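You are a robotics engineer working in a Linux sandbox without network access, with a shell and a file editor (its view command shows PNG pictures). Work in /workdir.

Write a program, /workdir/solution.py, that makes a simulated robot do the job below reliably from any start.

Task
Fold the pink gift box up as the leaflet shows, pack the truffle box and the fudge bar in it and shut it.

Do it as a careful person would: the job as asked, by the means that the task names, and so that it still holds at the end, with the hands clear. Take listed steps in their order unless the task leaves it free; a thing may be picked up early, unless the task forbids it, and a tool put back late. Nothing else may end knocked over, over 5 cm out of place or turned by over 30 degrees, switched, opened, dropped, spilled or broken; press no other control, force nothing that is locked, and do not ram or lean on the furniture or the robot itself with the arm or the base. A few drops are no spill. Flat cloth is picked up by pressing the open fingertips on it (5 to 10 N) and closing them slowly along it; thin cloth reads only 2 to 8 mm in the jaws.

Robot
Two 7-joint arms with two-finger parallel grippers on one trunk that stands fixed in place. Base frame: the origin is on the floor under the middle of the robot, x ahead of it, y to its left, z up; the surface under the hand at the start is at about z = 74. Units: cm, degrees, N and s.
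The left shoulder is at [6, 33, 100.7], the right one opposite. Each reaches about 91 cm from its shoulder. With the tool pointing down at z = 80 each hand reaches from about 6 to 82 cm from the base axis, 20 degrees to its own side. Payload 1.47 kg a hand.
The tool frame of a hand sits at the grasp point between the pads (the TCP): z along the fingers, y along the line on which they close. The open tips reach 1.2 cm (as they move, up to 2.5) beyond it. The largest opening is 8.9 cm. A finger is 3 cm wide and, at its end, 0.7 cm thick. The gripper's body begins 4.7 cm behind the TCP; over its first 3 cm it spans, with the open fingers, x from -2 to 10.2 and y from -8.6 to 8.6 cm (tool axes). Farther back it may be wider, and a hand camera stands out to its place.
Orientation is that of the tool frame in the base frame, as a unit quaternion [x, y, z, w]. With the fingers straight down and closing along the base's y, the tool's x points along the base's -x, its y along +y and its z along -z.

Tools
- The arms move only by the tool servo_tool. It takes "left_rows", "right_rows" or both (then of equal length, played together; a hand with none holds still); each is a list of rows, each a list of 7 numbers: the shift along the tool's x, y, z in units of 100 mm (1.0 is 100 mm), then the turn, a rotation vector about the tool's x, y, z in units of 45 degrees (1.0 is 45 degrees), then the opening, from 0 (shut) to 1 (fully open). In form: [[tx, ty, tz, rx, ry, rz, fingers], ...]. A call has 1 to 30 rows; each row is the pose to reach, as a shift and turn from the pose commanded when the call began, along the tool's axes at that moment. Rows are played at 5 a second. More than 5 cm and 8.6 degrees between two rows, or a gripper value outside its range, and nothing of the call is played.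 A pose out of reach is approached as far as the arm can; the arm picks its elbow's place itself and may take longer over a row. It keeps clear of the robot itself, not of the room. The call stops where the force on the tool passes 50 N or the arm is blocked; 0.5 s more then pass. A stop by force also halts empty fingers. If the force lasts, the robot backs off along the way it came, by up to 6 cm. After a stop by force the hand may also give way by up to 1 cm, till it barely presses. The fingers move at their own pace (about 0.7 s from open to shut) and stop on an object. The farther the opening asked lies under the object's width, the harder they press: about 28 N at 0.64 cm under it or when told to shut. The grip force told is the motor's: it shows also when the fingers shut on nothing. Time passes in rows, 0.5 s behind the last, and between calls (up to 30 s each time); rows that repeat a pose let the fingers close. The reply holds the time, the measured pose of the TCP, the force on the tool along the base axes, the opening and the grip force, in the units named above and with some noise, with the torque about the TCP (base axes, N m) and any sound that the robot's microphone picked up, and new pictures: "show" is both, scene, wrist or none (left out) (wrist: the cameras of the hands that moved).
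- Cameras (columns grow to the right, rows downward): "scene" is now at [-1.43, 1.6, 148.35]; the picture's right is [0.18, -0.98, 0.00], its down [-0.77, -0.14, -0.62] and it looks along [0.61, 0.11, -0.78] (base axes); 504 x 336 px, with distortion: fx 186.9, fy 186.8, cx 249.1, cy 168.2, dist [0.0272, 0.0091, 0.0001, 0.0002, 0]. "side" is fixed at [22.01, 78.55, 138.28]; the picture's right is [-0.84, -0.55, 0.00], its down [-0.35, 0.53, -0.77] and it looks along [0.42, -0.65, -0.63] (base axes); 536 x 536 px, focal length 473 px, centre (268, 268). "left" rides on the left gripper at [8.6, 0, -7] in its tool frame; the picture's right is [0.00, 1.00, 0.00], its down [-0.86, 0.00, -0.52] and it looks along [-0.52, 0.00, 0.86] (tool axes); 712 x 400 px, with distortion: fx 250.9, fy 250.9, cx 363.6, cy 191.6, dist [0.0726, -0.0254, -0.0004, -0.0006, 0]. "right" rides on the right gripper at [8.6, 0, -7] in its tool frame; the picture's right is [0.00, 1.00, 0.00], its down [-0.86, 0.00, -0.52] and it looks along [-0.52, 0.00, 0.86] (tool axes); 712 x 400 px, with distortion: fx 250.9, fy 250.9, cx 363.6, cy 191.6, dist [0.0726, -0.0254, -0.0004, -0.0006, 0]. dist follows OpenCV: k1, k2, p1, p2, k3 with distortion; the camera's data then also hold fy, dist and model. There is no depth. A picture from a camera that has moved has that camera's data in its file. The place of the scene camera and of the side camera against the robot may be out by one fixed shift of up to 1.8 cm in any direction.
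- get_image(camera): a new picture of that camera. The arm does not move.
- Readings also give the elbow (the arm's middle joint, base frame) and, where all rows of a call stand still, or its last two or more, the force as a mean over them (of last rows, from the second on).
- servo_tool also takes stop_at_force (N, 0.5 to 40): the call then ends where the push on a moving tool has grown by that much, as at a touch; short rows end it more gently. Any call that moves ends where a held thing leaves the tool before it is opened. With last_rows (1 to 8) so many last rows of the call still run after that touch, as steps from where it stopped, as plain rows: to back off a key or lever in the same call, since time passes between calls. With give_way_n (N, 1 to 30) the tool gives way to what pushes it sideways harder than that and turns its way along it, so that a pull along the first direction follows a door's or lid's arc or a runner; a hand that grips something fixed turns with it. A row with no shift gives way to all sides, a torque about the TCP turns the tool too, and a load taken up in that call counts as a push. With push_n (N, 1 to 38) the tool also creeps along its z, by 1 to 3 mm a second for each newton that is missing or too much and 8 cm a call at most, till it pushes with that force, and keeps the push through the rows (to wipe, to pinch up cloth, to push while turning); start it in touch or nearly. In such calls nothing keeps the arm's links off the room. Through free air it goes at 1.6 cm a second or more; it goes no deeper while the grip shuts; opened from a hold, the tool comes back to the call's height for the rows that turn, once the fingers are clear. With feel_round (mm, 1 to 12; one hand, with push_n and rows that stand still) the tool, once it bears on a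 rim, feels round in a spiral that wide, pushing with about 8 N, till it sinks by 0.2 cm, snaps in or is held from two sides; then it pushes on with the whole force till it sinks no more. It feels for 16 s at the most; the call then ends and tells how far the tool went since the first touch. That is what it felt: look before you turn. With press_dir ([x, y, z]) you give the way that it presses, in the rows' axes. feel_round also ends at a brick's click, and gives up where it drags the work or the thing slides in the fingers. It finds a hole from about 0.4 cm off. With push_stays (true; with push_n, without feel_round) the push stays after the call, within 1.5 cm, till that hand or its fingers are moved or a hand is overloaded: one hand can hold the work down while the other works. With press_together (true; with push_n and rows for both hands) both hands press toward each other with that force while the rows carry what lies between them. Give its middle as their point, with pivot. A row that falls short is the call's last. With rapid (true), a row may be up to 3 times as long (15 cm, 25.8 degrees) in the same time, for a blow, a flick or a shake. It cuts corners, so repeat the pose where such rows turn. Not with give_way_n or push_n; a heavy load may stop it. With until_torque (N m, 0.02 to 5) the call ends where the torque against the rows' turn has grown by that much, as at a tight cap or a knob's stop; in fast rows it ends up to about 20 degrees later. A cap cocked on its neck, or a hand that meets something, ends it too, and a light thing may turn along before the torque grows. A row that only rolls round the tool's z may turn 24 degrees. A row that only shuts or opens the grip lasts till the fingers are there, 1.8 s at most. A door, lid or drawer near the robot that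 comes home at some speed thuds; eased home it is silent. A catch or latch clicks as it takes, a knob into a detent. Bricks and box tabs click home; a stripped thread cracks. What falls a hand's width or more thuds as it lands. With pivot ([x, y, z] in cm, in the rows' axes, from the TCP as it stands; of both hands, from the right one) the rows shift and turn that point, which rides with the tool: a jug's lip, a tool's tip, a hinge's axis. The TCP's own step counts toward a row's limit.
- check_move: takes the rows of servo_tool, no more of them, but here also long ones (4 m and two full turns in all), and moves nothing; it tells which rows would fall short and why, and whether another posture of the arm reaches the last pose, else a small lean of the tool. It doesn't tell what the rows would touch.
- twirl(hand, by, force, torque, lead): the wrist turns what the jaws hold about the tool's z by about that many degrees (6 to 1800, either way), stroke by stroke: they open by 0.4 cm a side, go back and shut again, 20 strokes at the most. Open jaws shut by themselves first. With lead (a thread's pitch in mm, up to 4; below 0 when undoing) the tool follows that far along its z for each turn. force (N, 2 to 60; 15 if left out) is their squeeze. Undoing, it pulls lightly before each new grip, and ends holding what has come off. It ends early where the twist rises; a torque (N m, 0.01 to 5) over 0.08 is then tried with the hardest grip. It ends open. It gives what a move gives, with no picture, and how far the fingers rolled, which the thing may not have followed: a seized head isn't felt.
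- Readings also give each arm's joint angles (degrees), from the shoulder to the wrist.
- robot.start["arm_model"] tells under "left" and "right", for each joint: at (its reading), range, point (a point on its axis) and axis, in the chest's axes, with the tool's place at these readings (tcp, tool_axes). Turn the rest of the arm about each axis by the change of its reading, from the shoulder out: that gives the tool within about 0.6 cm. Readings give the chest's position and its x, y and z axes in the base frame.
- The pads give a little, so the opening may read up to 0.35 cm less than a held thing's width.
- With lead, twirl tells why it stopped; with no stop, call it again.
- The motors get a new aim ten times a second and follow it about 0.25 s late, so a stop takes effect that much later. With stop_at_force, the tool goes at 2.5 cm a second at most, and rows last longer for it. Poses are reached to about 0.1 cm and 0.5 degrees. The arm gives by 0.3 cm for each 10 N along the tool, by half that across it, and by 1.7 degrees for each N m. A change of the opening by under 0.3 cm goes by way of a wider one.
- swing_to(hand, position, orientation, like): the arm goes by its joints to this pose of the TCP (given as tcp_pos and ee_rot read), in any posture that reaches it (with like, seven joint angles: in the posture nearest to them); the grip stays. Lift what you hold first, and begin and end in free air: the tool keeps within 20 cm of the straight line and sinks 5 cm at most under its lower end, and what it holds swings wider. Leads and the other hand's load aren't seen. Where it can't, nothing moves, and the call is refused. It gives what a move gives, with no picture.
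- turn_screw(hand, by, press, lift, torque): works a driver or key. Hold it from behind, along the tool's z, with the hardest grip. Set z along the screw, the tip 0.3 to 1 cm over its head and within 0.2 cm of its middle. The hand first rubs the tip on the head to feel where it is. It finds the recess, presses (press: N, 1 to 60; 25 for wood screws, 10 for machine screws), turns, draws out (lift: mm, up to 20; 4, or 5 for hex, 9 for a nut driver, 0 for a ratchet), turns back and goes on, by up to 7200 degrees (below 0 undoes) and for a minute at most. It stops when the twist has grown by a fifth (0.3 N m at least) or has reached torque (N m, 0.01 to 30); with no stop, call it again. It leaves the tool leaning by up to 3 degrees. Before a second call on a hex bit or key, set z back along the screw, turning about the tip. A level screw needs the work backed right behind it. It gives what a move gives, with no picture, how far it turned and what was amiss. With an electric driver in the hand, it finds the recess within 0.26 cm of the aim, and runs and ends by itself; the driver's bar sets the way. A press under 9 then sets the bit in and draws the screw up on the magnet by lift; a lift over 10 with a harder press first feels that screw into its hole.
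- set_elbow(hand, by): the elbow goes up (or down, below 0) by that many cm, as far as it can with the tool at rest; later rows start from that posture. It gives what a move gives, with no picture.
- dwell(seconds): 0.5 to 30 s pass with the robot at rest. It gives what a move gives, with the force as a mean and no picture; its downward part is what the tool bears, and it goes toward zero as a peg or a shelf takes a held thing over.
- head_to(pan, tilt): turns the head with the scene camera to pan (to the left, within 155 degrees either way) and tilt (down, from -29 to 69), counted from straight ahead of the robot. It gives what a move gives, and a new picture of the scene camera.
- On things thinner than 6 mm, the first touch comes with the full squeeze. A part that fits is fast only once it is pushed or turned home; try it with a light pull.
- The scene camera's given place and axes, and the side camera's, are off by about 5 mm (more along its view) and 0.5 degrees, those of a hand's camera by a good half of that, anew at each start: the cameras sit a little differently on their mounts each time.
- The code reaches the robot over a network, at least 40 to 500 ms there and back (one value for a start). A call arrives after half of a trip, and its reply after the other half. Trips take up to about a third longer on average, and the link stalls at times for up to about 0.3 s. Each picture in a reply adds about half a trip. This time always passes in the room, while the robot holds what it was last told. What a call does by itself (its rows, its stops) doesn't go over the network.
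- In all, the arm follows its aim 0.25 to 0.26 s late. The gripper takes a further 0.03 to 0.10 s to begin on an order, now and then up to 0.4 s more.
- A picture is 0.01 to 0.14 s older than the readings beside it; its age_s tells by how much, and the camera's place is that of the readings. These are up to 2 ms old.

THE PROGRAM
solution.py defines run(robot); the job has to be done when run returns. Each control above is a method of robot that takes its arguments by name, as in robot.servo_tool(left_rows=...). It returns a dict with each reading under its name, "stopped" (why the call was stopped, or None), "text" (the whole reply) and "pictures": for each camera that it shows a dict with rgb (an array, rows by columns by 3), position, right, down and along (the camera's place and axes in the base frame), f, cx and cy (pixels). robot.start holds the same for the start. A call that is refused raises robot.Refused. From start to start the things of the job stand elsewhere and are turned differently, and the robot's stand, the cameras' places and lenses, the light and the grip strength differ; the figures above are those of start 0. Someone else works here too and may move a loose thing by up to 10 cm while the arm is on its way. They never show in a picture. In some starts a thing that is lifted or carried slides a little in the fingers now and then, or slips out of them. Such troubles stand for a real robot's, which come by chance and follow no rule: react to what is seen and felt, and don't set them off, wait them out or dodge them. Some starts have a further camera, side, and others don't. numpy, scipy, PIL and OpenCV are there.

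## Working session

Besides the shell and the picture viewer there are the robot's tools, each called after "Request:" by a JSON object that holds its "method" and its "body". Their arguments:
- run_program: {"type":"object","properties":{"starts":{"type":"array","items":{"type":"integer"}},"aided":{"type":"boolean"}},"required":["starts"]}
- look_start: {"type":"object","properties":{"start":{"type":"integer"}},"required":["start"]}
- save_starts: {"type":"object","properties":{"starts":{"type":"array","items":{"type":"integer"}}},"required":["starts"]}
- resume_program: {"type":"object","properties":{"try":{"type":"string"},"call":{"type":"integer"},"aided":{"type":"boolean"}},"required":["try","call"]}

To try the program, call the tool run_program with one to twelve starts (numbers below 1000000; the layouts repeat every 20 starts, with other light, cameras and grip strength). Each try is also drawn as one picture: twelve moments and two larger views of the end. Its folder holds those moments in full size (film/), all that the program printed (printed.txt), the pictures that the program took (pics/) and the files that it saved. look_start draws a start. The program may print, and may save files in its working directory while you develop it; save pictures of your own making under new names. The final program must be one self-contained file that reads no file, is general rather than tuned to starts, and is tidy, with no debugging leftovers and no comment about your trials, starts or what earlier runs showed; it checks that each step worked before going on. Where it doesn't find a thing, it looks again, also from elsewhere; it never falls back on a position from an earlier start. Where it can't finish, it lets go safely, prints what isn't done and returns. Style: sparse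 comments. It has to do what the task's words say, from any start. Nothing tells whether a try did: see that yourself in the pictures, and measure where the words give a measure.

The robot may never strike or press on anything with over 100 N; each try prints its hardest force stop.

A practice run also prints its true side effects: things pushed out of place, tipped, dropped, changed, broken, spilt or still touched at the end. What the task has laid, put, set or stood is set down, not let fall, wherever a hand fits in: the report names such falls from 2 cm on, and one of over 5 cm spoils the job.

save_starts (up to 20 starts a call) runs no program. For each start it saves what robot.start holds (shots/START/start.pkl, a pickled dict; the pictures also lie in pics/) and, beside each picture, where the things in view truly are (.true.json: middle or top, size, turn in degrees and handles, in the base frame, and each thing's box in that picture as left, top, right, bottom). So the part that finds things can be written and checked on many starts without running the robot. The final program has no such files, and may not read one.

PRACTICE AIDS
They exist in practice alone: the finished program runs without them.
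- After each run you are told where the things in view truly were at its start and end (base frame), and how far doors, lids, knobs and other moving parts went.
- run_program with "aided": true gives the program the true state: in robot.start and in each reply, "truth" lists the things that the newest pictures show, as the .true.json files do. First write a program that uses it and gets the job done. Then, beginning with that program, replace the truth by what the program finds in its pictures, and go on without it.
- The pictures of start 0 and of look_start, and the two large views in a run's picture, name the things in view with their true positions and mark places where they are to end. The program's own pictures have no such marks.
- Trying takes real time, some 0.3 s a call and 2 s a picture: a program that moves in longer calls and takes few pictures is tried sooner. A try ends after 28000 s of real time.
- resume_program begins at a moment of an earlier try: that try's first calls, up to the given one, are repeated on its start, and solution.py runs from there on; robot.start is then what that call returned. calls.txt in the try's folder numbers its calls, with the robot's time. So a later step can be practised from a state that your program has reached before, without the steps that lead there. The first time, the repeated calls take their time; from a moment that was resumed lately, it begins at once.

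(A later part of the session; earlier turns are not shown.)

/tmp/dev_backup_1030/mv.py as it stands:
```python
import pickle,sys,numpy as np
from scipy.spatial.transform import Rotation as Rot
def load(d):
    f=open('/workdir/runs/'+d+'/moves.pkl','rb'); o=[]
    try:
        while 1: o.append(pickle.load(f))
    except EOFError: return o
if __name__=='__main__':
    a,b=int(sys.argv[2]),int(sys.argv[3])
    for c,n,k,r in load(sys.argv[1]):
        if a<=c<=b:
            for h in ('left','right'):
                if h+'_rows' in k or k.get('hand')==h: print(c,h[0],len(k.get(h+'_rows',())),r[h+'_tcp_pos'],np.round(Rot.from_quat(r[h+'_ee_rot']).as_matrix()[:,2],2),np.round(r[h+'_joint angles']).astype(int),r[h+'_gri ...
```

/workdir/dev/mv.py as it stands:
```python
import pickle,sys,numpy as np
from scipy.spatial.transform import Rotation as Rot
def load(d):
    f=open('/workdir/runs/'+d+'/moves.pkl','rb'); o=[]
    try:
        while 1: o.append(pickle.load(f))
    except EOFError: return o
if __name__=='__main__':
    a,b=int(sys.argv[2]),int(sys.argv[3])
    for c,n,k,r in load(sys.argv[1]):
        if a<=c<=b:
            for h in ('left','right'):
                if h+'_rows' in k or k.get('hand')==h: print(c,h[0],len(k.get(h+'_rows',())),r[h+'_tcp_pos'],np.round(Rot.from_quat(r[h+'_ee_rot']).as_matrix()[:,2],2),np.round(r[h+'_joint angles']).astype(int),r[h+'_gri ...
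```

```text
truly, parts that move: pink gift box front wall turns from 90 (shut) to 0 (open) degrees: 0 at the start, 0 to 158.7 on the way, 86.9 at the end; pink gift box left front ear turns from 90 (shut) to 0 (open) degrees: -0 at the start, -69.7 to 164.6 on the way, 89.6 at the end; pink gift box left outer wall turns from 90 (shut) to 0 (open) degrees: 0 at the start, -0.5 to 90.5 on the way, 89.7 at the end; pink gift box back wall turns from 90 (shut) to 0 (open) degrees: -0 at the start, -0.1 to 136.5 on the way, 91.2 at the end; pink gift box left wall top turns from 90 (shut) to 0 (open) degrees: 0 at the start, -0.2 to 91.3 on the way, 79.3 at the end; pink gift box right front ear turns from 90 (shut) to 0 (open) degrees: -0 at the start, -69.7 to 167.9 on the way, 89.6 at the end; pink gift box right outer wall turns from 90 (shut) to 0 (open) degrees: 0 at the start, -0.1 to 91.1 on the way, 89.6 at the end; pink gift box right lid wing turns from 90 (shut) to 0 (open) degrees: 0 at the start, 0 to 89.5 on the way, 89 at the end

start 42: the program ran to its end; ended at 736 s after 375 calls; force stops 0; side effects: none; picture: runs/069_start42/film.png
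truly, at the start (base frame, cm): pink gift box middle [56.8, 12.0, 74.1], turned -63.0 degrees; truffle box middle [45.5, -19.5, 76.1], turned 175.0 degrees; pink gift box inside top [57.1, 12.1, 74.3], turned -63.0 degrees; fudge bar middle [45.1, -30.5, 76.1], turned -178.0 degrees; pink gift box left front ear middle [42.1, 19.6, 74.1], turned to -0.0 degrees (shut 90.0, open 0.0); marble slab middle [45.3, -25.0, 74.6], turned 178.0 degrees; pink gift box left outer wall middle [50.5, 24.5, 74.1], turned to 0.0 degrees (shut 90.0, open 0.0); pink gift box left wall top middle [48.9, 27.6, 74.1], turned to 0.0 degrees (shut 90.0, open 0.0); pink gift box front wall middle [48.0, 7.6, 74.1], turned to 0.0 degrees (shut 90.0, open 0.0); pink gift box left inner wall middle [47.3, 30.6, 74.1], turned to 0.0 degrees (shut 90.0, open 0.0); pink gift box left back ear middle [59.3, 28.4, 74.1], turned to 0.0 degrees (shut 90.0, open 0.0); pink gift box right front ear middle [54.2, -4.4, 74.1], turned to -0.0 degrees (shut 90.0, open 0.0); pink gift box back wall middle [65.5, 16.4, 74.1], turned to -0.0 degrees (shut 90.0, open 0.0); pink gift box right inner wall middle [66.2, -6.7, 74.1], turned to 0.0 degrees (shut 90.0, open 0.0); pink gift box right outer wall middle [63.1, -0.5, 74.1], turned to 0.0 degrees (shut 90.0, open 0.0); pink gift box right wall top middle [64.6, -3.7, 74.1], turned to 0.0 degrees (shut 90.0, open 0.0)
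truly, at the end (base frame, cm): pink gift box middle [51.3, 12.9, 74.1], turned -75.0 degrees; truffle box middle [51.3, 16.1, 75.2], turned 15.0 degrees; pink gift box inside top [51.7, 13.0, 74.3], turned -75.0 degrees; fudge bar middle [52.4, 9.9, 75.2], turned -165.0 degrees; pink gift box left wall top middle [48.7, 23.1, 80.5], turned to 79.7 degrees (shut 90.0, open 0.0); pink gift box right wall top middle [54.0, 2.7, 80.5], turned to 80.9 degrees (shut 90.0, open 0.0); pink gift box right front ear middle [50.3, 1.8, 77.3], turned to 89.6 degrees (shut 90.0, open 0.0); pink gift box left outer wall middle [48.6, 23.4, 77.3], turned to 89.6 degrees (shut 90.0, open 0.0); pink gift box left back ear middle [52.1, 24.0, 77.1], turned to 89.6 degrees (shut 90.0, open 0.0); marble slab middle [45.3, -25.0, 74.6], turned 178.0 degrees; pink gift box left lid wing middle [48.8, 22.3, 77.9], turned to 89.0 degrees (shut 90.0, open 0.0); pink gift box left inner wall middle [48.8, 22.7, 77.5], turned to 99.6 degrees (shut 90.0, open 0.0); pink gift box right outer wall middle [54.1, 2.4, 77.3], turned to 89.6 degrees (shut 90.0, open 0.0); pink gift box right lid wing middle [53.8, 3.5, 77.9], turned to 89.0 degrees (shut 90.0, open 0.0); pink gift box left front ear middle [45.0, 22.1, 77.3], turned to 89.6 degrees (shut 90.0, open 0.0); pink gift box right inner wall middle [53.9, 3.1, 77.5], turned to 98.4 degrees (shut 90.0, open 0.0)
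truly, parts that move: pink gift box left front ear turns from 90 (shut) to 0 (open) degrees: -0 at the start, -69.2 to 165.5 on the way, 89.6 at the end; pink gift box left outer wall turns from 90 (shut) to 0 (open) degrees: 0 at the start, -1 to 90.4 on the way, 89.6 at the end; pink gift box left wall top turns from 90 (shut) to 0 (open) degrees: 0 at the start, -0.3 to 91.4 on the way, 79.7 at the end; pink gift box front wall turns from 90 (shut) to 0 (open) degrees: 0 at the start, 0 to 158.6 on the way, 87.2 at the end; pink gift box left inner wall turns from 90 (shut) to 0 (open) degrees: 0 at the start, 0 to 109.5 on the way, 99.6 at the end; pink gift box left back ear turns from 90 (shut) to 0 (open) degrees: 0 at the start, -2.1 to 137.7 on the way, 89.6 at the end; pink gift box right front ear turns from 90 (shut) to 0 (open) degrees: -0 at the start, -69.2 to 164.7 on the way, 89.6 at the end; pink gift box back wall turns from 90 (shut) to 0 (open) degrees: -0 at the start, -0 to 136.2 on the way, 91.2 at the end

start 49: the program ran to its end; ended at 795 s after 360 calls; force stops 1, the hardest at 50 N; side effects: none; picture: runs/069_start49/film.png
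truly, at the start (base frame, cm): pink gift box middle [56.9, 33.1, 74.1], turned -53.0 degrees; truffle box middle [55.3, -14.2, 76.1], turned 3.0 degrees; pink gift box inside top [57.3, 33.3, 74.3], turned -53.0 degrees; fudge bar middle [54.1, -3.3, 76.1], turned 10.0 degrees; marble slab middle [54.7, -8.8, 74.6], turned 6.0 degrees; pink gift box right front ear middle [57.4, 16.5, 74.1], turned to -0.0 degrees (shut 90.0, open 0.0); pink gift box left front ear middle [41.1, 38.0, 74.1], turned to -0.0 degrees (shut 90.0, open 0.0); pink gift box front wall middle [49.2, 27.2, 74.1], turned to 0.0 degrees (shut 90.0, open 0.0); pink gift box right inner wall middle [69.6, 16.4, 74.1], turned to 0.0 degrees (shut 90.0, open 0.0); pink gift box right wall top middle [67.5, 19.1, 74.1], turned to 0.0 degrees (shut 90.0, open 0.0); pink gift box left outer wall middle [48.5, 44.2, 74.1], turned to 0.0 degrees (shut 90.0, open 0.0); pink gift box right outer wall middle [65.4, 21.9, 74.1], turned to 0.0 degrees (shut 90.0, open 0.0); pink gift box left wall top middle [46.4, 47.0, 74.1], turned to 0.0 degrees (shut 90.0, open 0.0); pink gift box left inner wall middle [44.3, 49.7, 74.1], turned to 0.0 degrees (shut 90.0, open 0.0); pink gift box left back ear middle [56.5, 49.7, 74.1], turned to 0.0 degrees (shut 90.0, open 0.0)
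truly, at the end (base frame, cm): pink gift box middle [53.5, 17.9, 74.1], turned -79.0 degrees; truffle box middle [53.2, 21.3, 75.2], turned 11.0 degrees; pink gift box inside top [53.9, 18.0, 74.3], turned -79.0 degrees; fudge bar middle [54.6, 15.0, 75.2], turned 11.0 degrees; marble slab middle [54.7, -8.8, 74.6], turned 6.0 degrees; pink gift box left wall top middle [51.4, 28.2, 80.5], turned to 80.0 degrees (shut 90.0, open 0.0); pink gift box right wall top middle [55.6, 7.6, 80.5], turned to 81.1 degrees (shut 90.0, open 0.0); pink gift box right front ear middle [51.8, 6.9, 77.4], turned to 89.6 degrees (shut 90.0, open 0.0); pink gift box left outer wall middle [51.3, 28.6, 77.3], turned to 89.6 degrees (shut 90.0, open 0.0); pink gift box left lid wing middle [51.5, 27.5, 77.9], turned to 89.0 degrees (shut 90.0, open 0.0); pink gift box left inner wall middle [51.5, 27.9, 77.5], turned to 99.2 degrees (shut 90.0, open 0.0); pink gift box left back ear middle [54.9, 29.0, 77.1], turned to 89.6 degrees (shut 90.0, open 0.0); pink gift box left front ear middle [47.6, 27.5, 77.4], turned to 89.6 degrees (shut 90.0, open 0.0); pink gift box right outer wall middle [55.7, 7.3, 77.3], turned to 89.6 degrees (shut 90.0, open 0.0); pink gift box right lid wing middle [55.4, 8.4, 77.9], turned to 89.0 degrees (shut 90.0, open 0.0); pink gift box right inner wall middle [55.5, 8.0, 77.5], turned to 98.2 degrees (shut 90.0, open 0.0)
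truly, parts that move: pink gift box right front ear turns from 90 (shut) to 0 (open) degrees: -0 at the start, -52.8 to 164.2 on the way, 89.6 at the end; pink gift box left front ear turns from 90 (shut) to 0 (open) degrees: -0 at the start, -52.8 to 166.9 on the way, 89.6 at the end; pink gift box front wall turns from 90 (shut) to 0 (open) degrees: 0 at the start, 0 to 154 on the way, 85.4 at the end; pink gift box right inner wall turns from 90 (shut) to 0 (open) degrees: 0 at the start, 0 to 109.8 on the way, 98.2 at the end; pink gift box right wall top turns from 90 (shut) to 0 (open) degrees: 0 at the start, 0 to 98.4 on the way, 81.1 at the end; pink gift box left outer wall turns from 90 (shut) to 0 (open) degrees: 0 at the start, -1.4 to 90.5 on the way, 89.6 at the end; pink gift box right outer wall turns from 90 (shut) to 0 (open) degrees: 0 at the start, 0 to 90.8 on the way, 89.6 at the end; pink gift box left wall top turns from 90 (shut) to 0 (open) degrees: 0 at the start, -0.2 to 91.7 on the way, 80 at the end

start 53: the program ran to its end; ended at 597 s after 252 calls; force stops 0; side effects: none; picture: runs/069_start53/film.png
truly, at the start (base frame, cm): pink gift box middle [44.9, 22.1, 74.1], turned -9.0 degrees; truffle box middle [49.7, -10.7, 76.1], turned 126.0 degrees; pink gift box inside top [45.0, 22.4, 74.3], turned -9.0 degrees; fudge bar middle [41.2, -17.6, 76.1], turned 132.0 degrees; marble slab middle [45.5, -14.1, 74.6], turned 129.0 degrees; pink gift box back wall middle [46.4, 31.8, 74.1], turned to -0.0 degrees (shut 90.0, open 0.0); pink gift box left back ear middle [33.0, 33.6, 74.1], turned to 0.0 degrees (shut 90.0, open 0.0); pink gift box left outer wall middle [31.1, 24.1, 74.1], turned to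 0.0 degrees (shut 90.0, open 0.0); pink gift box front wall middle [43.5, 12.4, 74.1], turned to 0.0 degrees (shut 90.0, open 0.0); pink gift box lid middle [47.8, 41.3, 74.1], turned to 0.0 degrees (shut 90.0, open 0.0); pink gift box right back ear middle [59.7, 29.6, 74.1], turned to 0.0 degrees (shut 90.0, open 0.0); pink gift box right outer wall middle [58.8, 20.0, 74.1], turned to 0.0 degrees (shut 90.0, open 0.0); pink gift box left wall top middle [27.6, 24.7, 74.1], turned to 0.0 degrees (shut 90.0, open 0.0); pink gift box right wall top middle [62.2, 19.4, 74.1], turned to 0.0 degrees (shut 90.0, open 0.0); pink gift box left front ear middle [30.2, 14.5, 74.1], turned to -0.0 degrees (shut 90.0, open 0.0); pink gift box left lid wing middle [35.9, 43.2, 74.1], turned to 0.0 degrees (shut 90.0, open 0.0)
truly, at the end (base frame, cm): pink gift box middle [42.2, 26.8, 74.1], turned -87.0 degrees; truffle box middle [49.7, -10.7, 76.1], turned 126.0 degrees; pink gift box inside top [42.6, 26.9, 74.3], turned -87.0 degrees; fudge bar middle [41.2, -17.6, 76.1], turned 132.0 degrees; pink gift box left lid wing middle [48.7, 39.2, 87.1], turned to 0.4 degrees (shut 90.0, open 0.0); pink gift box right lid wing middle [49.8, 15.1, 87.1], turned to 0.1 degrees (shut 90.0, open 0.0); pink gift box left wall top middle [41.8, 37.3, 80.5], turned to 80.7 degrees (shut 90.0, open 0.0); pink gift box right wall top middle [42.7, 16.3, 80.5], turned to 83.6 degrees (shut 90.0, open 0.0); pink gift box left front ear middle [37.8, 37.2, 77.5], turned to 89.5 degrees (shut 90.0, open 0.0); pink gift box left outer wall middle [41.7, 37.7, 77.3], turned to 89.6 degrees (shut 90.0, open 0.0); pink gift box left inner wall middle [41.8, 37.0, 77.5], turned to 98.6 degrees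 (shut 90.0, open 0.0); pink gift box right front ear middle [38.7, 16.2, 77.5], turned to 89.6 degrees (shut 90.0, open 0.0); pink gift box left back ear middle [45.5, 37.5, 77.3], turned to 89.6 degrees (shut 90.0, open 0.0); pink gift box right outer wall middle [42.7, 16.0, 77.3], turned to 89.6 degrees (shut 90.0, open 0.0); pink gift box right inner wall middle [42.7, 16.7, 77.4], turned to 95.7 degrees (shut 90.0, open 0.0); pink gift box right back ear middle [46.5, 16.5, 77.3], turned to 89.6 degrees (shut 90.0, open 0.0)
truly, parts that move: pink gift box back wall turns from 90 (shut) to 0 (open) degrees: -0 at the start, -0 to 136.3 on the way, 88.2 at the end; pink gift box left back ear turns from 90 (shut) to 0 (open) degrees: 0 at the start, -2.1 to 137.3 on the way, 89.6 at the end; pink gift box left outer wall turns from 90 (shut) to 0 (open) degrees: 0 at the start, -0.2 to 90.7 on the way, 89.6 at the end; pink gift box front wall turns from 90 (shut) to 0 (open) degrees: 0 at the start, 0 to 158.4 on the way, 84.3 at the end; pink gift box lid turns from 90 (shut) to 0 (open) degrees: 0 at the start, -0.2 to 7.5 on the way, 0.6 at the end; pink gift box right back ear turns from 90 (shut) to 0 (open) degrees: 0 at the start, -2.1 to 138.5 on the way, 89.6 at the end; pink gift box right outer wall turns from 90 (shut) to 0 (open) degrees: 0 at the start, 0 to 90.6 on the way, 89.6 at the end; pink gift box left wall top turns from 90 (shut) to 0 (open) degrees: 0 at the start, -0.2 to 92.1 on the way, 80.7 at the end

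start 41: the program ran to its end; ended at 741 s after 390 calls; force stops 0; side effects: none; picture: runs/069_start41/film.png
truly, at the start (base frame, cm): pink gift box middle [48.7, 17.8, 74.1], turned -156.0 degrees; truffle box middle [59.9, -24.4, 76.1], turned 92.0 degrees; pink gift box inside top [48.8, 17.5, 74.3], turned -156.0 degrees; fudge bar middle [48.9, -25.3, 76.1], turned 98.0 degrees; pink gift box left front ear middle [57.1, 32.1, 74.1], turned to -0.0 degrees (shut 90.0, open 0.0); pink gift box left outer wall middle [61.5, 23.5, 74.1], turned to 0.0 degrees (shut 90.0, open 0.0); pink gift box left wall top middle [64.7, 24.9, 74.1], turned to 0.0 degrees (shut 90.0, open 0.0); pink gift box left inner wall middle [67.8, 26.3, 74.1], turned to 0.0 degrees (shut 90.0, open 0.0); pink gift box front wall middle [44.7, 26.8, 74.1], turned to 0.0 degrees (shut 90.0, open 0.0); pink gift box right lid wing middle [45.5, -5.0, 74.1], turned to 0.0 degrees (shut 90.0, open 0.0); marble slab middle [54.4, -24.8, 74.6], turned 95.0 degrees; pink gift box left back ear middle [64.9, 14.4, 74.1], turned to 0.0 degrees (shut 90.0, open 0.0); pink gift box tuck flap middle [60.2, -8.5, 74.1], turned to -0.0 degrees (shut 90.0, open 0.0); pink gift box right back ear middle [40.2, 3.6, 74.1], turned to 0.0 degrees (shut 90.0, open 0.0); pink gift box lid middle [56.5, 0.0, 74.1], turned to 0.0 degrees (shut 90.0, open 0.0); pink gift box back wall middle [52.6, 8.9, 74.1], turned to -0.0 degrees (shut 90.0, open 0.0)
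truly, at the end (base frame, cm): pink gift box middle [51.6, 13.3, 74.1], turned -74.0 degrees; truffle box middle [51.2, 16.3, 75.2], turned -164.0 degrees; pink gift box inside top [51.9, 13.4, 74.3], turned -74.0 degrees; fudge bar middle [53.3, 10.2, 75.2], turned 16.0 degrees; pink gift box left wall top middle [48.7, 23.4, 80.5], turned to 79.7 degrees (shut 90.0, open 0.0); pink gift box right wall top middle [54.4, 3.1, 80.5], turned to 82.6 degrees (shut 90.0, open 0.0); pink gift box right front ear middle [50.7, 2.1, 77.3], turned to 89.6 degrees (shut 90.0, open 0.0); pink gift box left outer wall middle [48.6, 23.7, 77.3], turned to 89.6 degrees (shut 90.0, open 0.0); pink gift box left back ear middle [52.2, 24.3, 77.1], turned to 89.6 degrees (shut 90.0, open 0.0); pink gift box left lid wing middle [48.9, 22.6, 77.9], turned to 89.0 degrees (shut 90.0, open 0.0); pink gift box left inner wall middle [48.8, 23.0, 77.5], turned to 99.5 degrees (shut 90.0, open 0.0); pink gift box right outer wall middle [54.5, 2.8, 77.3], turned to 89.6 degrees (shut 90.0, open 0.0); pink gift box right lid wing middle [54.2, 3.9, 77.9], turned to 89.0 degrees (shut 90.0, open 0.0); pink gift box left front ear middle [45.1, 22.3, 77.3], turned to 89.6 degrees (shut 90.0, open 0.0); marble slab middle [54.4, -24.8, 74.6], turned 95.0 degrees; pink gift box right inner wall middle [54.3, 3.5, 77.4], turned to 96.7 degrees (shut 90.0, open 0.0)
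truly, parts that move: pink gift box left front ear turns from 90 (shut) to 0 (open) degrees: -0 at the start, -60.2 to 164.7 on the way, 89.6 at the end; pink gift box left outer wall turns from 90 (shut) to 0 (open) degrees: 0 at the start, -1.3 to 90.5 on the way, 89.6 at the end; pink gift box left wall top turns from 90 (shut) to 0 (open) degrees: 0 at the start, -0.2 to 91.3 on the way, 79.7 at the end; pink gift box left inner wall turns from 90 (shut) to 0 (open) degrees: 0 at the start, 0 to 110.5 on the way, 99.5 at the end; pink gift box front wall turns from 90 (shut) to 0 (open) degrees: 0 at the start, -0.2 to 156 on the way, 87.2 at the end; pink gift box right lid wing turns from 90 (shut) to 0 (open) degrees: 0 at the start, 0 to 89.2 on the way, 89 at the end; pink gift box left back ear turns from 90 (shut) to 0 (open) degrees: 0 at the start, -2.6 to 136.5 on the way, 89.6 at the end; pink gift box tuck flap turns from 90 (shut) to 0 (open) degrees: -0 at the start, -0 to 95.3 on the way, 88.6 at the end

start 45: the program ran to its end; ended at 772 s after 352 calls; force stops 0; side effects: none; picture: runs/069_start45/film.png
truly, at the start (base frame, cm): pink gift box middle [58.2, 23.1, 74.1], turned -92.0 degrees; truffle box middle [50.2, -12.4, 76.1], turned 165.0 degrees; pink gift box inside top [58.6, 23.1, 74.3], turned -92.0 degrees; fudge bar middle [48.0, -23.2, 76.1], turned 172.0 degrees; pink gift box front wall middle [48.4, 23.4, 74.1], turned to 0.0 degrees (shut 90.0, open 0.0); pink gift box left front ear middle [49.0, 36.9, 74.1], turned to -0.0 degrees (shut 90.0, open 0.0); pink gift box right front ear middle [48.1, 10.0, 74.1], turned to -0.0 degrees (shut 90.0, open 0.0); pink gift box left outer wall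 middle [58.7, 37.1, 74.1], turned to 0.0 degrees (shut 90.0, open 0.0); pink gift box left wall top middle [58.8, 40.6, 74.1], turned to 0.0 degrees (shut 90.0, open 0.0); pink gift box right outer wall middle [57.7, 9.1, 74.1], turned to 0.0 degrees (shut 90.0, open 0.0); marble slab middle [49.1, -17.8, 74.6], turned 168.0 degrees; pink gift box back wall middle [68.0, 22.8, 74.1], turned to -0.0 degrees (shut 90.0, open 0.0); pink gift box left inner wall middle [58.9, 44.0, 74.1], turned to 0.0 degrees (shut 90.0, open 0.0); pink gift box right wall top middle [57.6, 5.6, 74.1], turned to 0.0 degrees (shut 90.0, open 0.0); pink gift box left back ear middle [68.3, 36.3, 74.1], turned to 0.0 degrees (shut 90.0, open 0.0); pink gift box right inner wall middle [57.5, 2.2, 74.1], turned to 0.0 degrees (shut 90.0, open 0.0)
truly, at the end (base frame, cm): pink gift box middle [51.5, 12.8, 74.1], turned -76.0 degrees; fudge bar middle [52.3, 9.8, 75.2], turned -165.0 degrees; marble slab middle [49.1, -17.8, 74.6], turned 168.0 degrees; pink gift box left wall top middle [48.9, 23.0, 80.5], turned to 80.0 degrees (shut 90.0, open 0.0); pink gift box right wall top middle [54.1, 2.6, 80.5], turned to 81.5 degrees (shut 90.0, open 0.0); pink gift box left outer wall middle [48.9, 23.3, 77.3], turned to 89.6 degrees (shut 90.0, open 0.0); pink gift box left back ear middle [52.4, 23.8, 77.1], turned to 89.6 degrees (shut 90.0, open 0.0); pink gift box left lid wing middle [49.1, 22.2, 77.9], turned to 89.0 degrees (shut 90.0, open 0.0); pink gift box left inner wall middle [49.0, 22.6, 77.5], turned to 99.3 degrees (shut 90.0, open 0.0); pink gift box right outer wall middle [54.2, 2.2, 77.3], turned to 89.6 degrees (shut 90.0, open 0.0); pink gift box left front ear middle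 [45.2, 22.0, 77.3], turned to 89.6 degrees (shut 90.0, open 0.0); pink gift box right lid wing middle [53.9, 3.3, 77.9], turned to 89.0 degrees (shut 90.0, open 0.0); pink gift box right inner wall middle [54.0, 2.9, 77.4], turned to 97.8 degrees (shut 90.0, open 0.0); pink gift box right back ear middle [57.6, 3.5, 77.1], turned to 89.6 degrees (shut 90.0, open 0.0); pink gift box lid middle [51.6, 12.8, 80.2], turned to 91.0 degrees (shut 90.0, open 0.0); pink gift box front wall middle [44.9, 11.1, 77.3], turned to 86.6 degrees (shut 90.0, open 0.0)
truly, parts that move: pink gift box front wall turns from 90 (shut) to 0 (open) degrees: 0 at the start, 0 to 157.2 on the way, 86.6 at the end; pink gift box left front ear turns from 90 (shut) to 0 (open) degrees: -0 at the start, -64.2 to 165.1 on the way, 89.6 at the end; pink gift box right front ear turns from 90 (shut) to 0 (open) degrees: -0 at the start, -64.2 to 164.7 on the way, 89.6 at the end; pink gift box left outer wall turns from 90 (shut) to 0 (open) degrees: 0 at the start, -1.1 to 90.4 on the way, 89.6 at the end; pink gift box left wall top turns from 90 (shut) to 0 (open) degrees: 0 at the start, -0.3 to 91.6 on the way, 80 at the end; pink gift box right outer wall turns from 90 (shut) to 0 (open) degrees: 0 at the start, 0 to 90.4 on the way, 89.6 at the end; pink gift box back wall turns from 90 (shut) to 0 (open) degrees: -0 at the start, -0 to 136.4 on the way, 91.1 at the end; pink gift box left inner wall turns from 90 (shut) to 0 (open) degrees: 0 at the start, 0 to 109.8 on the way, 99.3 at the end

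start 66: the program ran to its end; ended at 799 s after 411 calls; force stops 0; side effects: none; picture: runs/069_start66/film.png
truly, at the start (base frame, cm): pink gift box middle [63.5, 28.6, 74.1], turned 25.0 degrees; truffle box middle [78.1, -1.0, 76.1], turned 127.0 degrees; pink gift box inside top [63.3, 28.9, 74.3], turned 25.0 degrees; fudge bar middle [69.8, -8.2, 76.1], turned 134.0 degrees; pink gift box left inner wall middle [44.5, 19.8, 74.1], turned to 0.0 degrees (shut 90.0, open 0.0); pink gift box left wall top middle [47.6, 21.2, 74.1], turned to 0.0 degrees (shut 90.0, open 0.0); pink gift box left back ear middle [47.2, 31.7, 74.1], turned to 0.0 degrees (shut 90.0, open 0.0); pink gift box left outer wall middle [50.8, 22.7, 74.1], turned to 0.0 degrees (shut 90.0, open 0.0); pink gift box left lid wing middle [44.3, 41.3, 74.1], turned to 0.0 degrees (shut 90.0, open 0.0); pink gift box left front ear middle [55.3, 14.1, 74.1], turned to -0.0 degrees (shut 90.0, open 0.0); pink gift box back wall middle [59.4, 37.5, 74.1], turned to -0.0 degrees (shut 90.0, open 0.0); pink gift box lid middle [55.3, 46.2, 74.1], turned to 0.0 degrees (shut 90.0, open 0.0); pink gift box front wall middle [67.6, 19.7, 74.1], turned to 0.0 degrees (shut 90.0, open 0.0)
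truly, at the end (base frame, cm): pink gift box middle [51.4, 13.3, 74.1], turned -74.0 degrees; truffle box middle [50.6, 16.4, 75.2], turned -164.0 degrees; pink gift box inside top [51.7, 13.4, 74.3], turned -74.0 degrees; fudge bar middle [52.5, 10.3, 75.2], turned -164.0 degrees; pink gift box left wall top middle [48.4, 23.4, 80.5], turned to 79.3 degrees (shut 90.0, open 0.0); pink gift box right wall top middle [54.3, 3.2, 80.5], turned to 81.1 degrees (shut 90.0, open 0.0); pink gift box right front ear middle [50.6, 2.1, 77.3], turned to 89.6 degrees (shut 90.0, open 0.0); pink gift box left outer wall middle [48.3, 23.7, 77.3], turned to 89.7 degrees (shut 90.0, open 0.0); pink gift box left back ear middle [51.9, 24.4, 77.1], turned to 89.6 degrees (shut 90.0, open 0.0); pink gift box left lid wing middle [48.6, 22.6, 77.9], turned to 89.1 degrees (shut 90.0, open 0.0); pink gift box left inner wall middle [48.5, 23.0, 77.5], turned to 100.0 degrees (shut 90.0, open 0.0); pink gift box right outer wall middle [54.4, 2.9, 77.3], turned to 89.6 degrees (shut 90.0, open 0.0); pink gift box right lid wing middle [54.0, 3.9, 77.9], turned to 89.0 degrees (shut 90.0, open 0.0); pink gift box right inner wall middle [54.2, 3.6, 77.5], turned to 98.2 degrees (shut 90.0, open 0.0); pink gift box left front ear middle [44.7, 22.3, 77.3], turned to 89.6 degrees (shut 90.0, open 0.0); pink gift box right back ear middle [57.8, 4.2, 77.1], turned to 89.6 degrees (shut 90.0, open 0.0)
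truly, parts that move: pink gift box left inner wall turns from 90 (shut) to 0 (open) degrees: 0 at the start, -0.4 to 109.7 on the way, 100 at the end; pink gift box left wall top turns from 90 (shut) to 0 (open) degrees: 0 at the start, -0.4 to 90.7 on the way, 79.3 at the end; pink gift box left back ear turns from 90 (shut) to 0 (open) degrees: 0 at the start, -2.6 to 138.8 on the way, 89.6 at the end; pink gift box left outer wall turns from 90 (shut) to 0 (open) degrees: 0 at the start, -1.9 to 90.4 on the way, 89.7 at the end; pink gift box left lid wing turns from 90 (shut) to 0 (open) degrees: 0 at the start, -0.2 to 89.5 on the way, 89.1 at the end; pink gift box left front ear turns from 90 (shut) to 0 (open) degrees: -0 at the start, -51.4 to 165.4 on the way, 89.6 at the end; pink gift box back wall turns from 90 (shut) to 0 (open) degrees: -0 at the start, -0 to 136.8 on the way, 91.2 at the end; pink gift box lid turns from 90 (shut) to 0 (open) degrees: 0 at the start, -0.2 to 90.8 on the way, 90.8 at the end

start 43: the program ran to its end; ended at 700 s after 361 calls; force stops 0; side effects: none; picture: runs/069_start43/film.png
truly, at the start (base frame, cm): pink gift box middle [54.6, 8.3, 74.1], turned -74.0 degrees; truffle box middle [62.2, -25.9, 76.1], turned -57.0 degrees; pink gift box inside top [55.0, 8.4, 74.3], turned -74.0 degrees; fudge bar middle [71.0, -19.3, 76.1], turned -50.0 degrees; pink gift box left back ear middle [60.3, 23.9, 74.1], turned to 0.0 degrees (shut 90.0, open 0.0); pink gift box left outer wall middle [50.8, 21.8, 74.1], turned to 0.0 degrees (shut 90.0, open 0.0); pink gift box left wall top middle [49.9, 25.1, 74.1], turned to 0.0 degrees (shut 90.0, open 0.0); pink gift box left inner wall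 middle [48.9, 28.4, 74.1], turned to 0.0 degrees (shut 90.0, open 0.0); pink gift box left lid wing middle [70.2, 25.2, 74.1], turned to 0.0 degrees (shut 90.0, open 0.0); pink gift box back wall middle [64.1, 11.0, 74.1], turned to -0.0 degrees (shut 90.0, open 0.0); pink gift box left front ear middle [41.6, 18.6, 74.1], turned to -0.0 degrees (shut 90.0, open 0.0); marble slab middle [66.6, -22.6, 74.6], turned -53.0 degrees; pink gift box lid middle [73.3, 13.6, 74.1], turned to 0.0 degrees (shut 90.0, open 0.0); pink gift box right inner wall middle [60.3, -11.8, 74.1], turned to 0.0 degrees (shut 90.0, open 0.0); pink gift box front wall middle [45.2, 5.6, 74.1], turned to 0.0 degrees (shut 90.0, open 0.0); pink gift box right front ear middle [49.0, -7.3, 74.1], turned to -0.0 degrees (shut 90.0, open 0.0)
truly, at the end (base frame, cm): pink gift box middle [51.3, 13.3, 74.1], turned -74.0 degrees; truffle box middle [50.7, 16.4, 75.2], turned 17.0 degrees; pink gift box inside top [51.7, 13.5, 74.3], turned -74.0 degrees; fudge bar middle [52.5, 10.4, 75.2], turned 16.0 degrees; pink gift box left wall top middle [48.4, 23.4, 80.5], turned to 79.3 degrees (shut 90.0, open 0.0); pink gift box right wall top middle [54.2, 3.2, 80.5], turned to 82.0 degrees (shut 90.0, open 0.0); pink gift box right front ear middle [50.5, 2.2, 77.4], turned to 89.6 degrees (shut 90.0, open 0.0); pink gift box left outer wall middle [48.3, 23.8, 77.3], turned to 89.7 degrees (shut 90.0, open 0.0); pink gift box left back ear middle [51.9, 24.4, 77.1], turned to 89.6 degrees (shut 90.0, open 0.0); pink gift box left lid wing middle [48.6, 22.7, 77.9], turned to 89.0 degrees (shut 90.0, open 0.0); pink gift box left inner wall middle [48.5, 23.1, 77.5], turned to 100.0 degrees (shut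 90.0, open 0.0); pink gift box right outer wall middle [54.3, 2.9, 77.3], turned to 89.6 degrees (shut 90.0, open 0.0); pink gift box left front ear middle [44.6, 22.4, 77.4], turned to 89.6 degrees (shut 90.0, open 0.0); pink gift box right lid wing middle [54.0, 4.0, 77.9], turned to 89.0 degrees (shut 90.0, open 0.0); pink gift box right inner wall middle [54.1, 3.6, 77.4], turned to 97.3 degrees (shut 90.0, open 0.0); pink gift box right back ear middle [57.7, 4.2, 77.1], turned to 89.6 degrees (shut 90.0, open 0.0)
truly, parts that move: pink gift box left back ear turns from 90 (shut) to 0 (open) degrees: 0 at the start, -2.6 to 138.3 on the way, 89.6 at the end; pink gift box left outer wall turns from 90 (shut) to 0 (open) degrees: 0 at the start, -1.5 to 90.4 on the way, 89.7 at the end; pink gift box left wall top turns from 90 (shut) to 0 (open) degrees: 0 at the start, -0.3 to 90.4 on the way, 79.3 at the end; pink gift box left inner wall turns from 90 (shut) to 0 (open) degrees: 0 at the start, 0 to 110.4 on the way, 100 at the end; pink gift box left lid wing turns from 90 (shut) to 0 (open) degrees: 0 at the start, -0.3 to 89.2 on the way, 89 at the end; pink gift box back wall turns from 90 (shut) to 0 (open) degrees: -0 at the start, -0 to 136.7 on the way, 91.1 at the end; pink gift box left front ear turns from 90 (shut) to 0 (open) degrees: -0 at the start, -66.3 to 166 on the way, 89.6 at the end; pink gift box lid turns from 90 (shut) to 0 (open) degrees: 0 at the start, -0.3 to 90.9 on the way, 90.9 at the end
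```

```bash
cd /workdir/dev; ./ls4 069 | grep -v "latch True\|overhang\|^#9"
```

```text
== 069_start23
   ! [32] stopped in row 4 (left hand): the force on the tool passed its limit at 50 N (the readings are from after the stop)
DONE @355 t=796 real=1020 cpu=65
== 069_start32
DONE @343 t=703 real=963 cpu=61
== 069_start41
DONE @390 t=741 real=1007 cpu=67
== 069_start42
DONE @375 t=736 real=1009 cpu=70
== 069_start43
DONE @361 t=700 real=938 cpu=66
== 069_start45
DONE @352 t=771 real=1035 cpu=65
== 069_start48
DONE @388 t=793 real=1045 cpu=70
== 069_start49
   ! [219] the left forearm leant on something, up to 40 N / stopped in row 6 (left hand): the arm was blocked
DONE @360 t=794 real=1056 cpu=63
== 069_start53
  >> rolling the left wall in: the left hand was held up
  >> rolling the left wall in: the left wall has sprung out and curled
  >> rolling the left wall in: the left wall has sprung out and curled
FAILED rolling the left wall in 252
== 069_start66
DONE @411 t=798 real=1056 cpu=72
```

```bash
cd /workdir/dev; ./lf 069_start53 | sed -n '/^#3/p;/^#4/p;/^#5/,$p' | cut -c1-170; python3 mv.py 069_start53 214 240 | grep " l " | cut -c1-150; echo; ./lf 069_start49 | sed -n '/^#4/,/^#7/p' | grep -E "^#|!" | cut -c1-170; python3 mv.py 069_start49 216 221 | cut -c1-150; sed -n 219p /workdir/runs/069_start49/trace.txt | cut -c1-80; python3 mv.py 069_start23 30 32 | cut -c1-150
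```

```text
#3 folding the ears in @92 t=208 (50,8,-0)
#4 folding the side walls up @148 t=353 (43,26,-89)
#5 rolling the right wall in @185 t=437 (43,26,-88)
  roll_side 188/243 w4 [196 t=462] Lfe=85 Lo=43 Lt=0 Li=-0 Ro=90 | err 0.28 0.23 0.2 Lbe-11
   ! [198] stopped in row 8 (right hand): the held thing left the tool
   ! [207] heard: click, click
  latch True [2.18, 2.2, 2.17, 1.78, 0.92, 0.92, 0.95, 1.37, 3.46]
   ! [210] right hand out of reach, : row 1 (row 1: the arm would meet the other arm; short by 2.4 cm and 0.0 degrees)
#6 rolling the left wall in @215 t=508 (43,27,-89)
  roll_side 96/112 w4 [227 t=533] back=90 Lo=93 moved [-0.1, 0.3] -0.4 | err 0.03 0.19 0.2 Rt-4
   ! [229] stopped in row 8 (left hand): the held thing left the tool
   ! [232] stopped in row 3 (left hand): the held thing left the tool
   ! [237] heard: click, click
   ! [239] left hand out of reach, : row 1 (row 1: the arm can't take that pose from this posture; short by 1.0 cm and 2.0 degrees)
  >> rolling the left wall in: the left hand was held up
  attempt 542/564 w9 [247 t=576] back=86 lid=3 Lo=90 Lt=54 Li=66 moved [-0.1, -0.4] 1.1 | err 0.00 -0.06 0.4 Lt-26 Li-33 Rt-4
  >> rolling the left wall in: the left wall has sprung out and curled
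  attempt 540/565 w10 [251 t=587]  | err 0.01 -0.07 0.4 Lt-26 Li-33 Rt-4
  >> rolling the left wall in: the left wall has sprung out and curled
FAILED rolling the left wall in 252
214 l 3 [48.42, 38.14, 89.69] [ 0.04 -0.99 -0.1 ] [ -56   36   21  110   50   97 -148] 4.46 [0.6, 0.2, 0.8] 
215 l 9 [38.55, 51.32, 96.0] [ 0.01 -0.76 -0.65] [ -62   10   13  112   29   97 -145] 8.89 [0.0, -0.4, -0.4] 
221 l 0 [38.56, 51.22, 95.96] [ 0.   -0.76 -0.65] [ -86   13   40  113   25   94 -141] 8.89 [0.1, -0.4, -1.0] 
222 l 2 [38.59, 51.27, 95.98] [ 0.   -0.76 -0.65] [ -86   13   39  113   25   94 -141] 8.89 [1.2, -0.1, 0.5] 
223 l 4 [40.95, 54.72, 86.64] [ 0.02 -0.57 -0.82] [ -80   18   37  118   16   72 -138] 0.0 [0.3, 0.3, -0.3] 
224 l 19 [41.8, 39.38, 85.99] [ 0.02 -0.57 -0.82] [ -75    1   48  138   35   63 -137] 0.0 [0.8, 1.2, -0.1] 
225 l 19 [39.75, 38.16, 86.57] [ 0.37 -0.31 -0.88] [-72 -36  52 160  72  57 -67] 0.0 [-0.5, 1.7, -0.3] 
228 l 11 [40.63, 35.57, 82.16] [ 0.37 -0.18 -0.91] [-70 -34  68 162  84  41 -67] 5.11 [-0.5, 6.3, 5.4] 
229 l 8 [40.44, 35.76, 79.96] [ 0.36  0.02 -0.93] [-53 -12  64 163  74   5 -59] 3.47 [-0.4, 1.2, 0.1] stopped in row 8 (left hand): the held t
230 l 1 [40.53, 35.82, 80.02] [ 0.37  0.02 -0.93] [-52 -12  63 163  75   5 -60] 3.54 [-1.4, 1.9, 3.6] 
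231 l 4 [40.57, 36.39, 79.74] [ 0.36  0.01 -0.93] [-53 -10  62 163  75   5 -62] 2.46 [-1.4, 1.9, 3.9] 
232 l 6 [40.57, 36.84, 79.37] [ 0.36  0.01 -0.93] [-53  -8  61 162  77   3 -65] 2.22 [-0.6, -1.0, -0.4] stopped in row 3 (left hand): the held t
233 l 3 [40.51, 36.92, 79.38] [ 0.36  0.   -0.93] [-53  -8  61 162  78   4 -66] 1.99 [0.4, -0.3, 10.8] 
234 l 6 [40.45, 36.96, 79.01] [ 0.35  0.01 -0.94] [-53  -6  61 162  77   2 -66] 1.84 [0.5, 0.8, 2.3] 
235 l 6 [40.42, 37.16, 78.76] [ 0.36  0.02 -0.93] [-52  -4  60 161  81  -1 -70] 0.93 [1.5, 3.4, -0.5] 
236 l 3 [40.42, 37.16, 78.76] [ 0.36  0.02 -0.93] [-51  -4  60 161  82  -1 -71] 0.96 [1.3, 4.6, -0.5] 
237 l 5 [40.37, 37.12, 78.16] [ 0.37  0.02 -0.93] [ -33    3   41  153  114   -7 -105] 0.96 [1.7, 8.7, 17.1] 
238 l 3 [40.4, 37.24, 78.22] [ 0.37  0.02 -0.93] [ -33    3   40  154  113   -6 -105] 1.37 [-0.4, -1.0, 0.1] 
239 l 3 [40.4, 37.23, 78.22] [ 0.37  0.02 -0.93] [ -33    3   40  154  113   -6 -105] 3.48 [0.2, 0.4, 0.4] 
240 l 3 [40.4, 37.24, 78.22] [ 0.37  0.02 -0.93] [ -33    3   40  154  113   -6 -105] 5.45 [0.4, 0.0, -0.4] 

#4 folding the side walls up @160 t=342 (43,32,-89)
#5 rolling the right wall in @194 t=413 (43,32,-88)
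   ! [212] heard: click, click
   ! [219] the left forearm leant on something, up to 40 N / stopped in row 6 (left hand): the arm was blocked
#6 rolling the left wall in @221 t=474 (43,32,-89)
   ! [235] stopped in row 3 (left hand): the held thing left the tool
   ! [239] heard: click, click
#7 packing the truffle box @246 t=526 (43,32,-88)
216 r 0 [38.77, 6.38, 96.0] [ 0.    0.82 -0.57] [  40   -4   -1  137   84   40 -117] 8.89 [0.8, -0.2, -0.6] 
217 r 2 [38.77, 6.39, 95.97] [ 0.    0.82 -0.57] [  40   -4   -1  137   84   40 -117] 8.89 [0.1, -0.2, -0.3] 
218 l 3 [48.85, 44.03, 89.67] [ 0.04 -0.99 -0.1 ] [ -65   44   28  100   42   99 -143] 4.48 [0.0, 0.7, 0.1] 
219 l 9 [46.58, 52.32, 93.89] [ 0.03 -0.97 -0.22] [ -69   42   26   89   37  108 -138] 7.12 [-0.2, -0.7, -0.8] stopped in row 6 (left hand): the arm w
220 l 0 [45.73, 52.49, 93.42] [ 0.02 -0.96 -0.28] [ -68   40   24   90   35  107 -139] 7.12 [-1.3, 0.8, 0.6] stopped (left hand): the force on the to
221 l 5 [38.79, 56.68, 96.14] [ 0.   -0.75 -0.66] [ -71   18   20  102   24   99 -144] 8.86 [0.1, 0.4, -0.2] 
219 470.8 servo play<fly<park<leave<roll_side [('l', 9, 7.12, [-0.2, -0.7, -0.8]
30 l 4 [65.52, 39.75, 77.12] [ 0.42 -0.24 -0.88] [-24  33  17 115  42  14 -81] 0.0 [3.3, -2.2, 9.6] 
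30 r 4 [52.84, 4.01, 77.12] [ 0.34  0.33 -0.88] [ 36  32   5 122  25  -2 -30] 0.01 [-3.8, -0.1, 9.7] 
31 l 4 [60.64, 41.26, 77.12] [ 0.42 -0.24 -0.88] [-32  28  23 124  48  12 -90] 0.0 [5.1, -1.3, 10.2] 
31 r 4 [55.17, 3.66, 77.15] [ 0.34  0.33 -0.88] [ 36  34   4 118  30   0 -34] 0.01 [-3.0, -0.6, 8.7] 
32 l 4 [57.35, 41.83, 76.85] [ 0.41 -0.24 -0.88] [-37  25  27 130  52  11 -96] 0.0 [0.1, -0.1, -1.0] stopped in row 4 (left hand): the force 
32 r 4 [56.43, 3.81, 77.15] [ 0.34  0.32 -0.88] [ 37  35   2 115  28   2 -34] 0.01 [-0.9, -0.6, 1.3] stopped in row 4 (left hand): the force 
```

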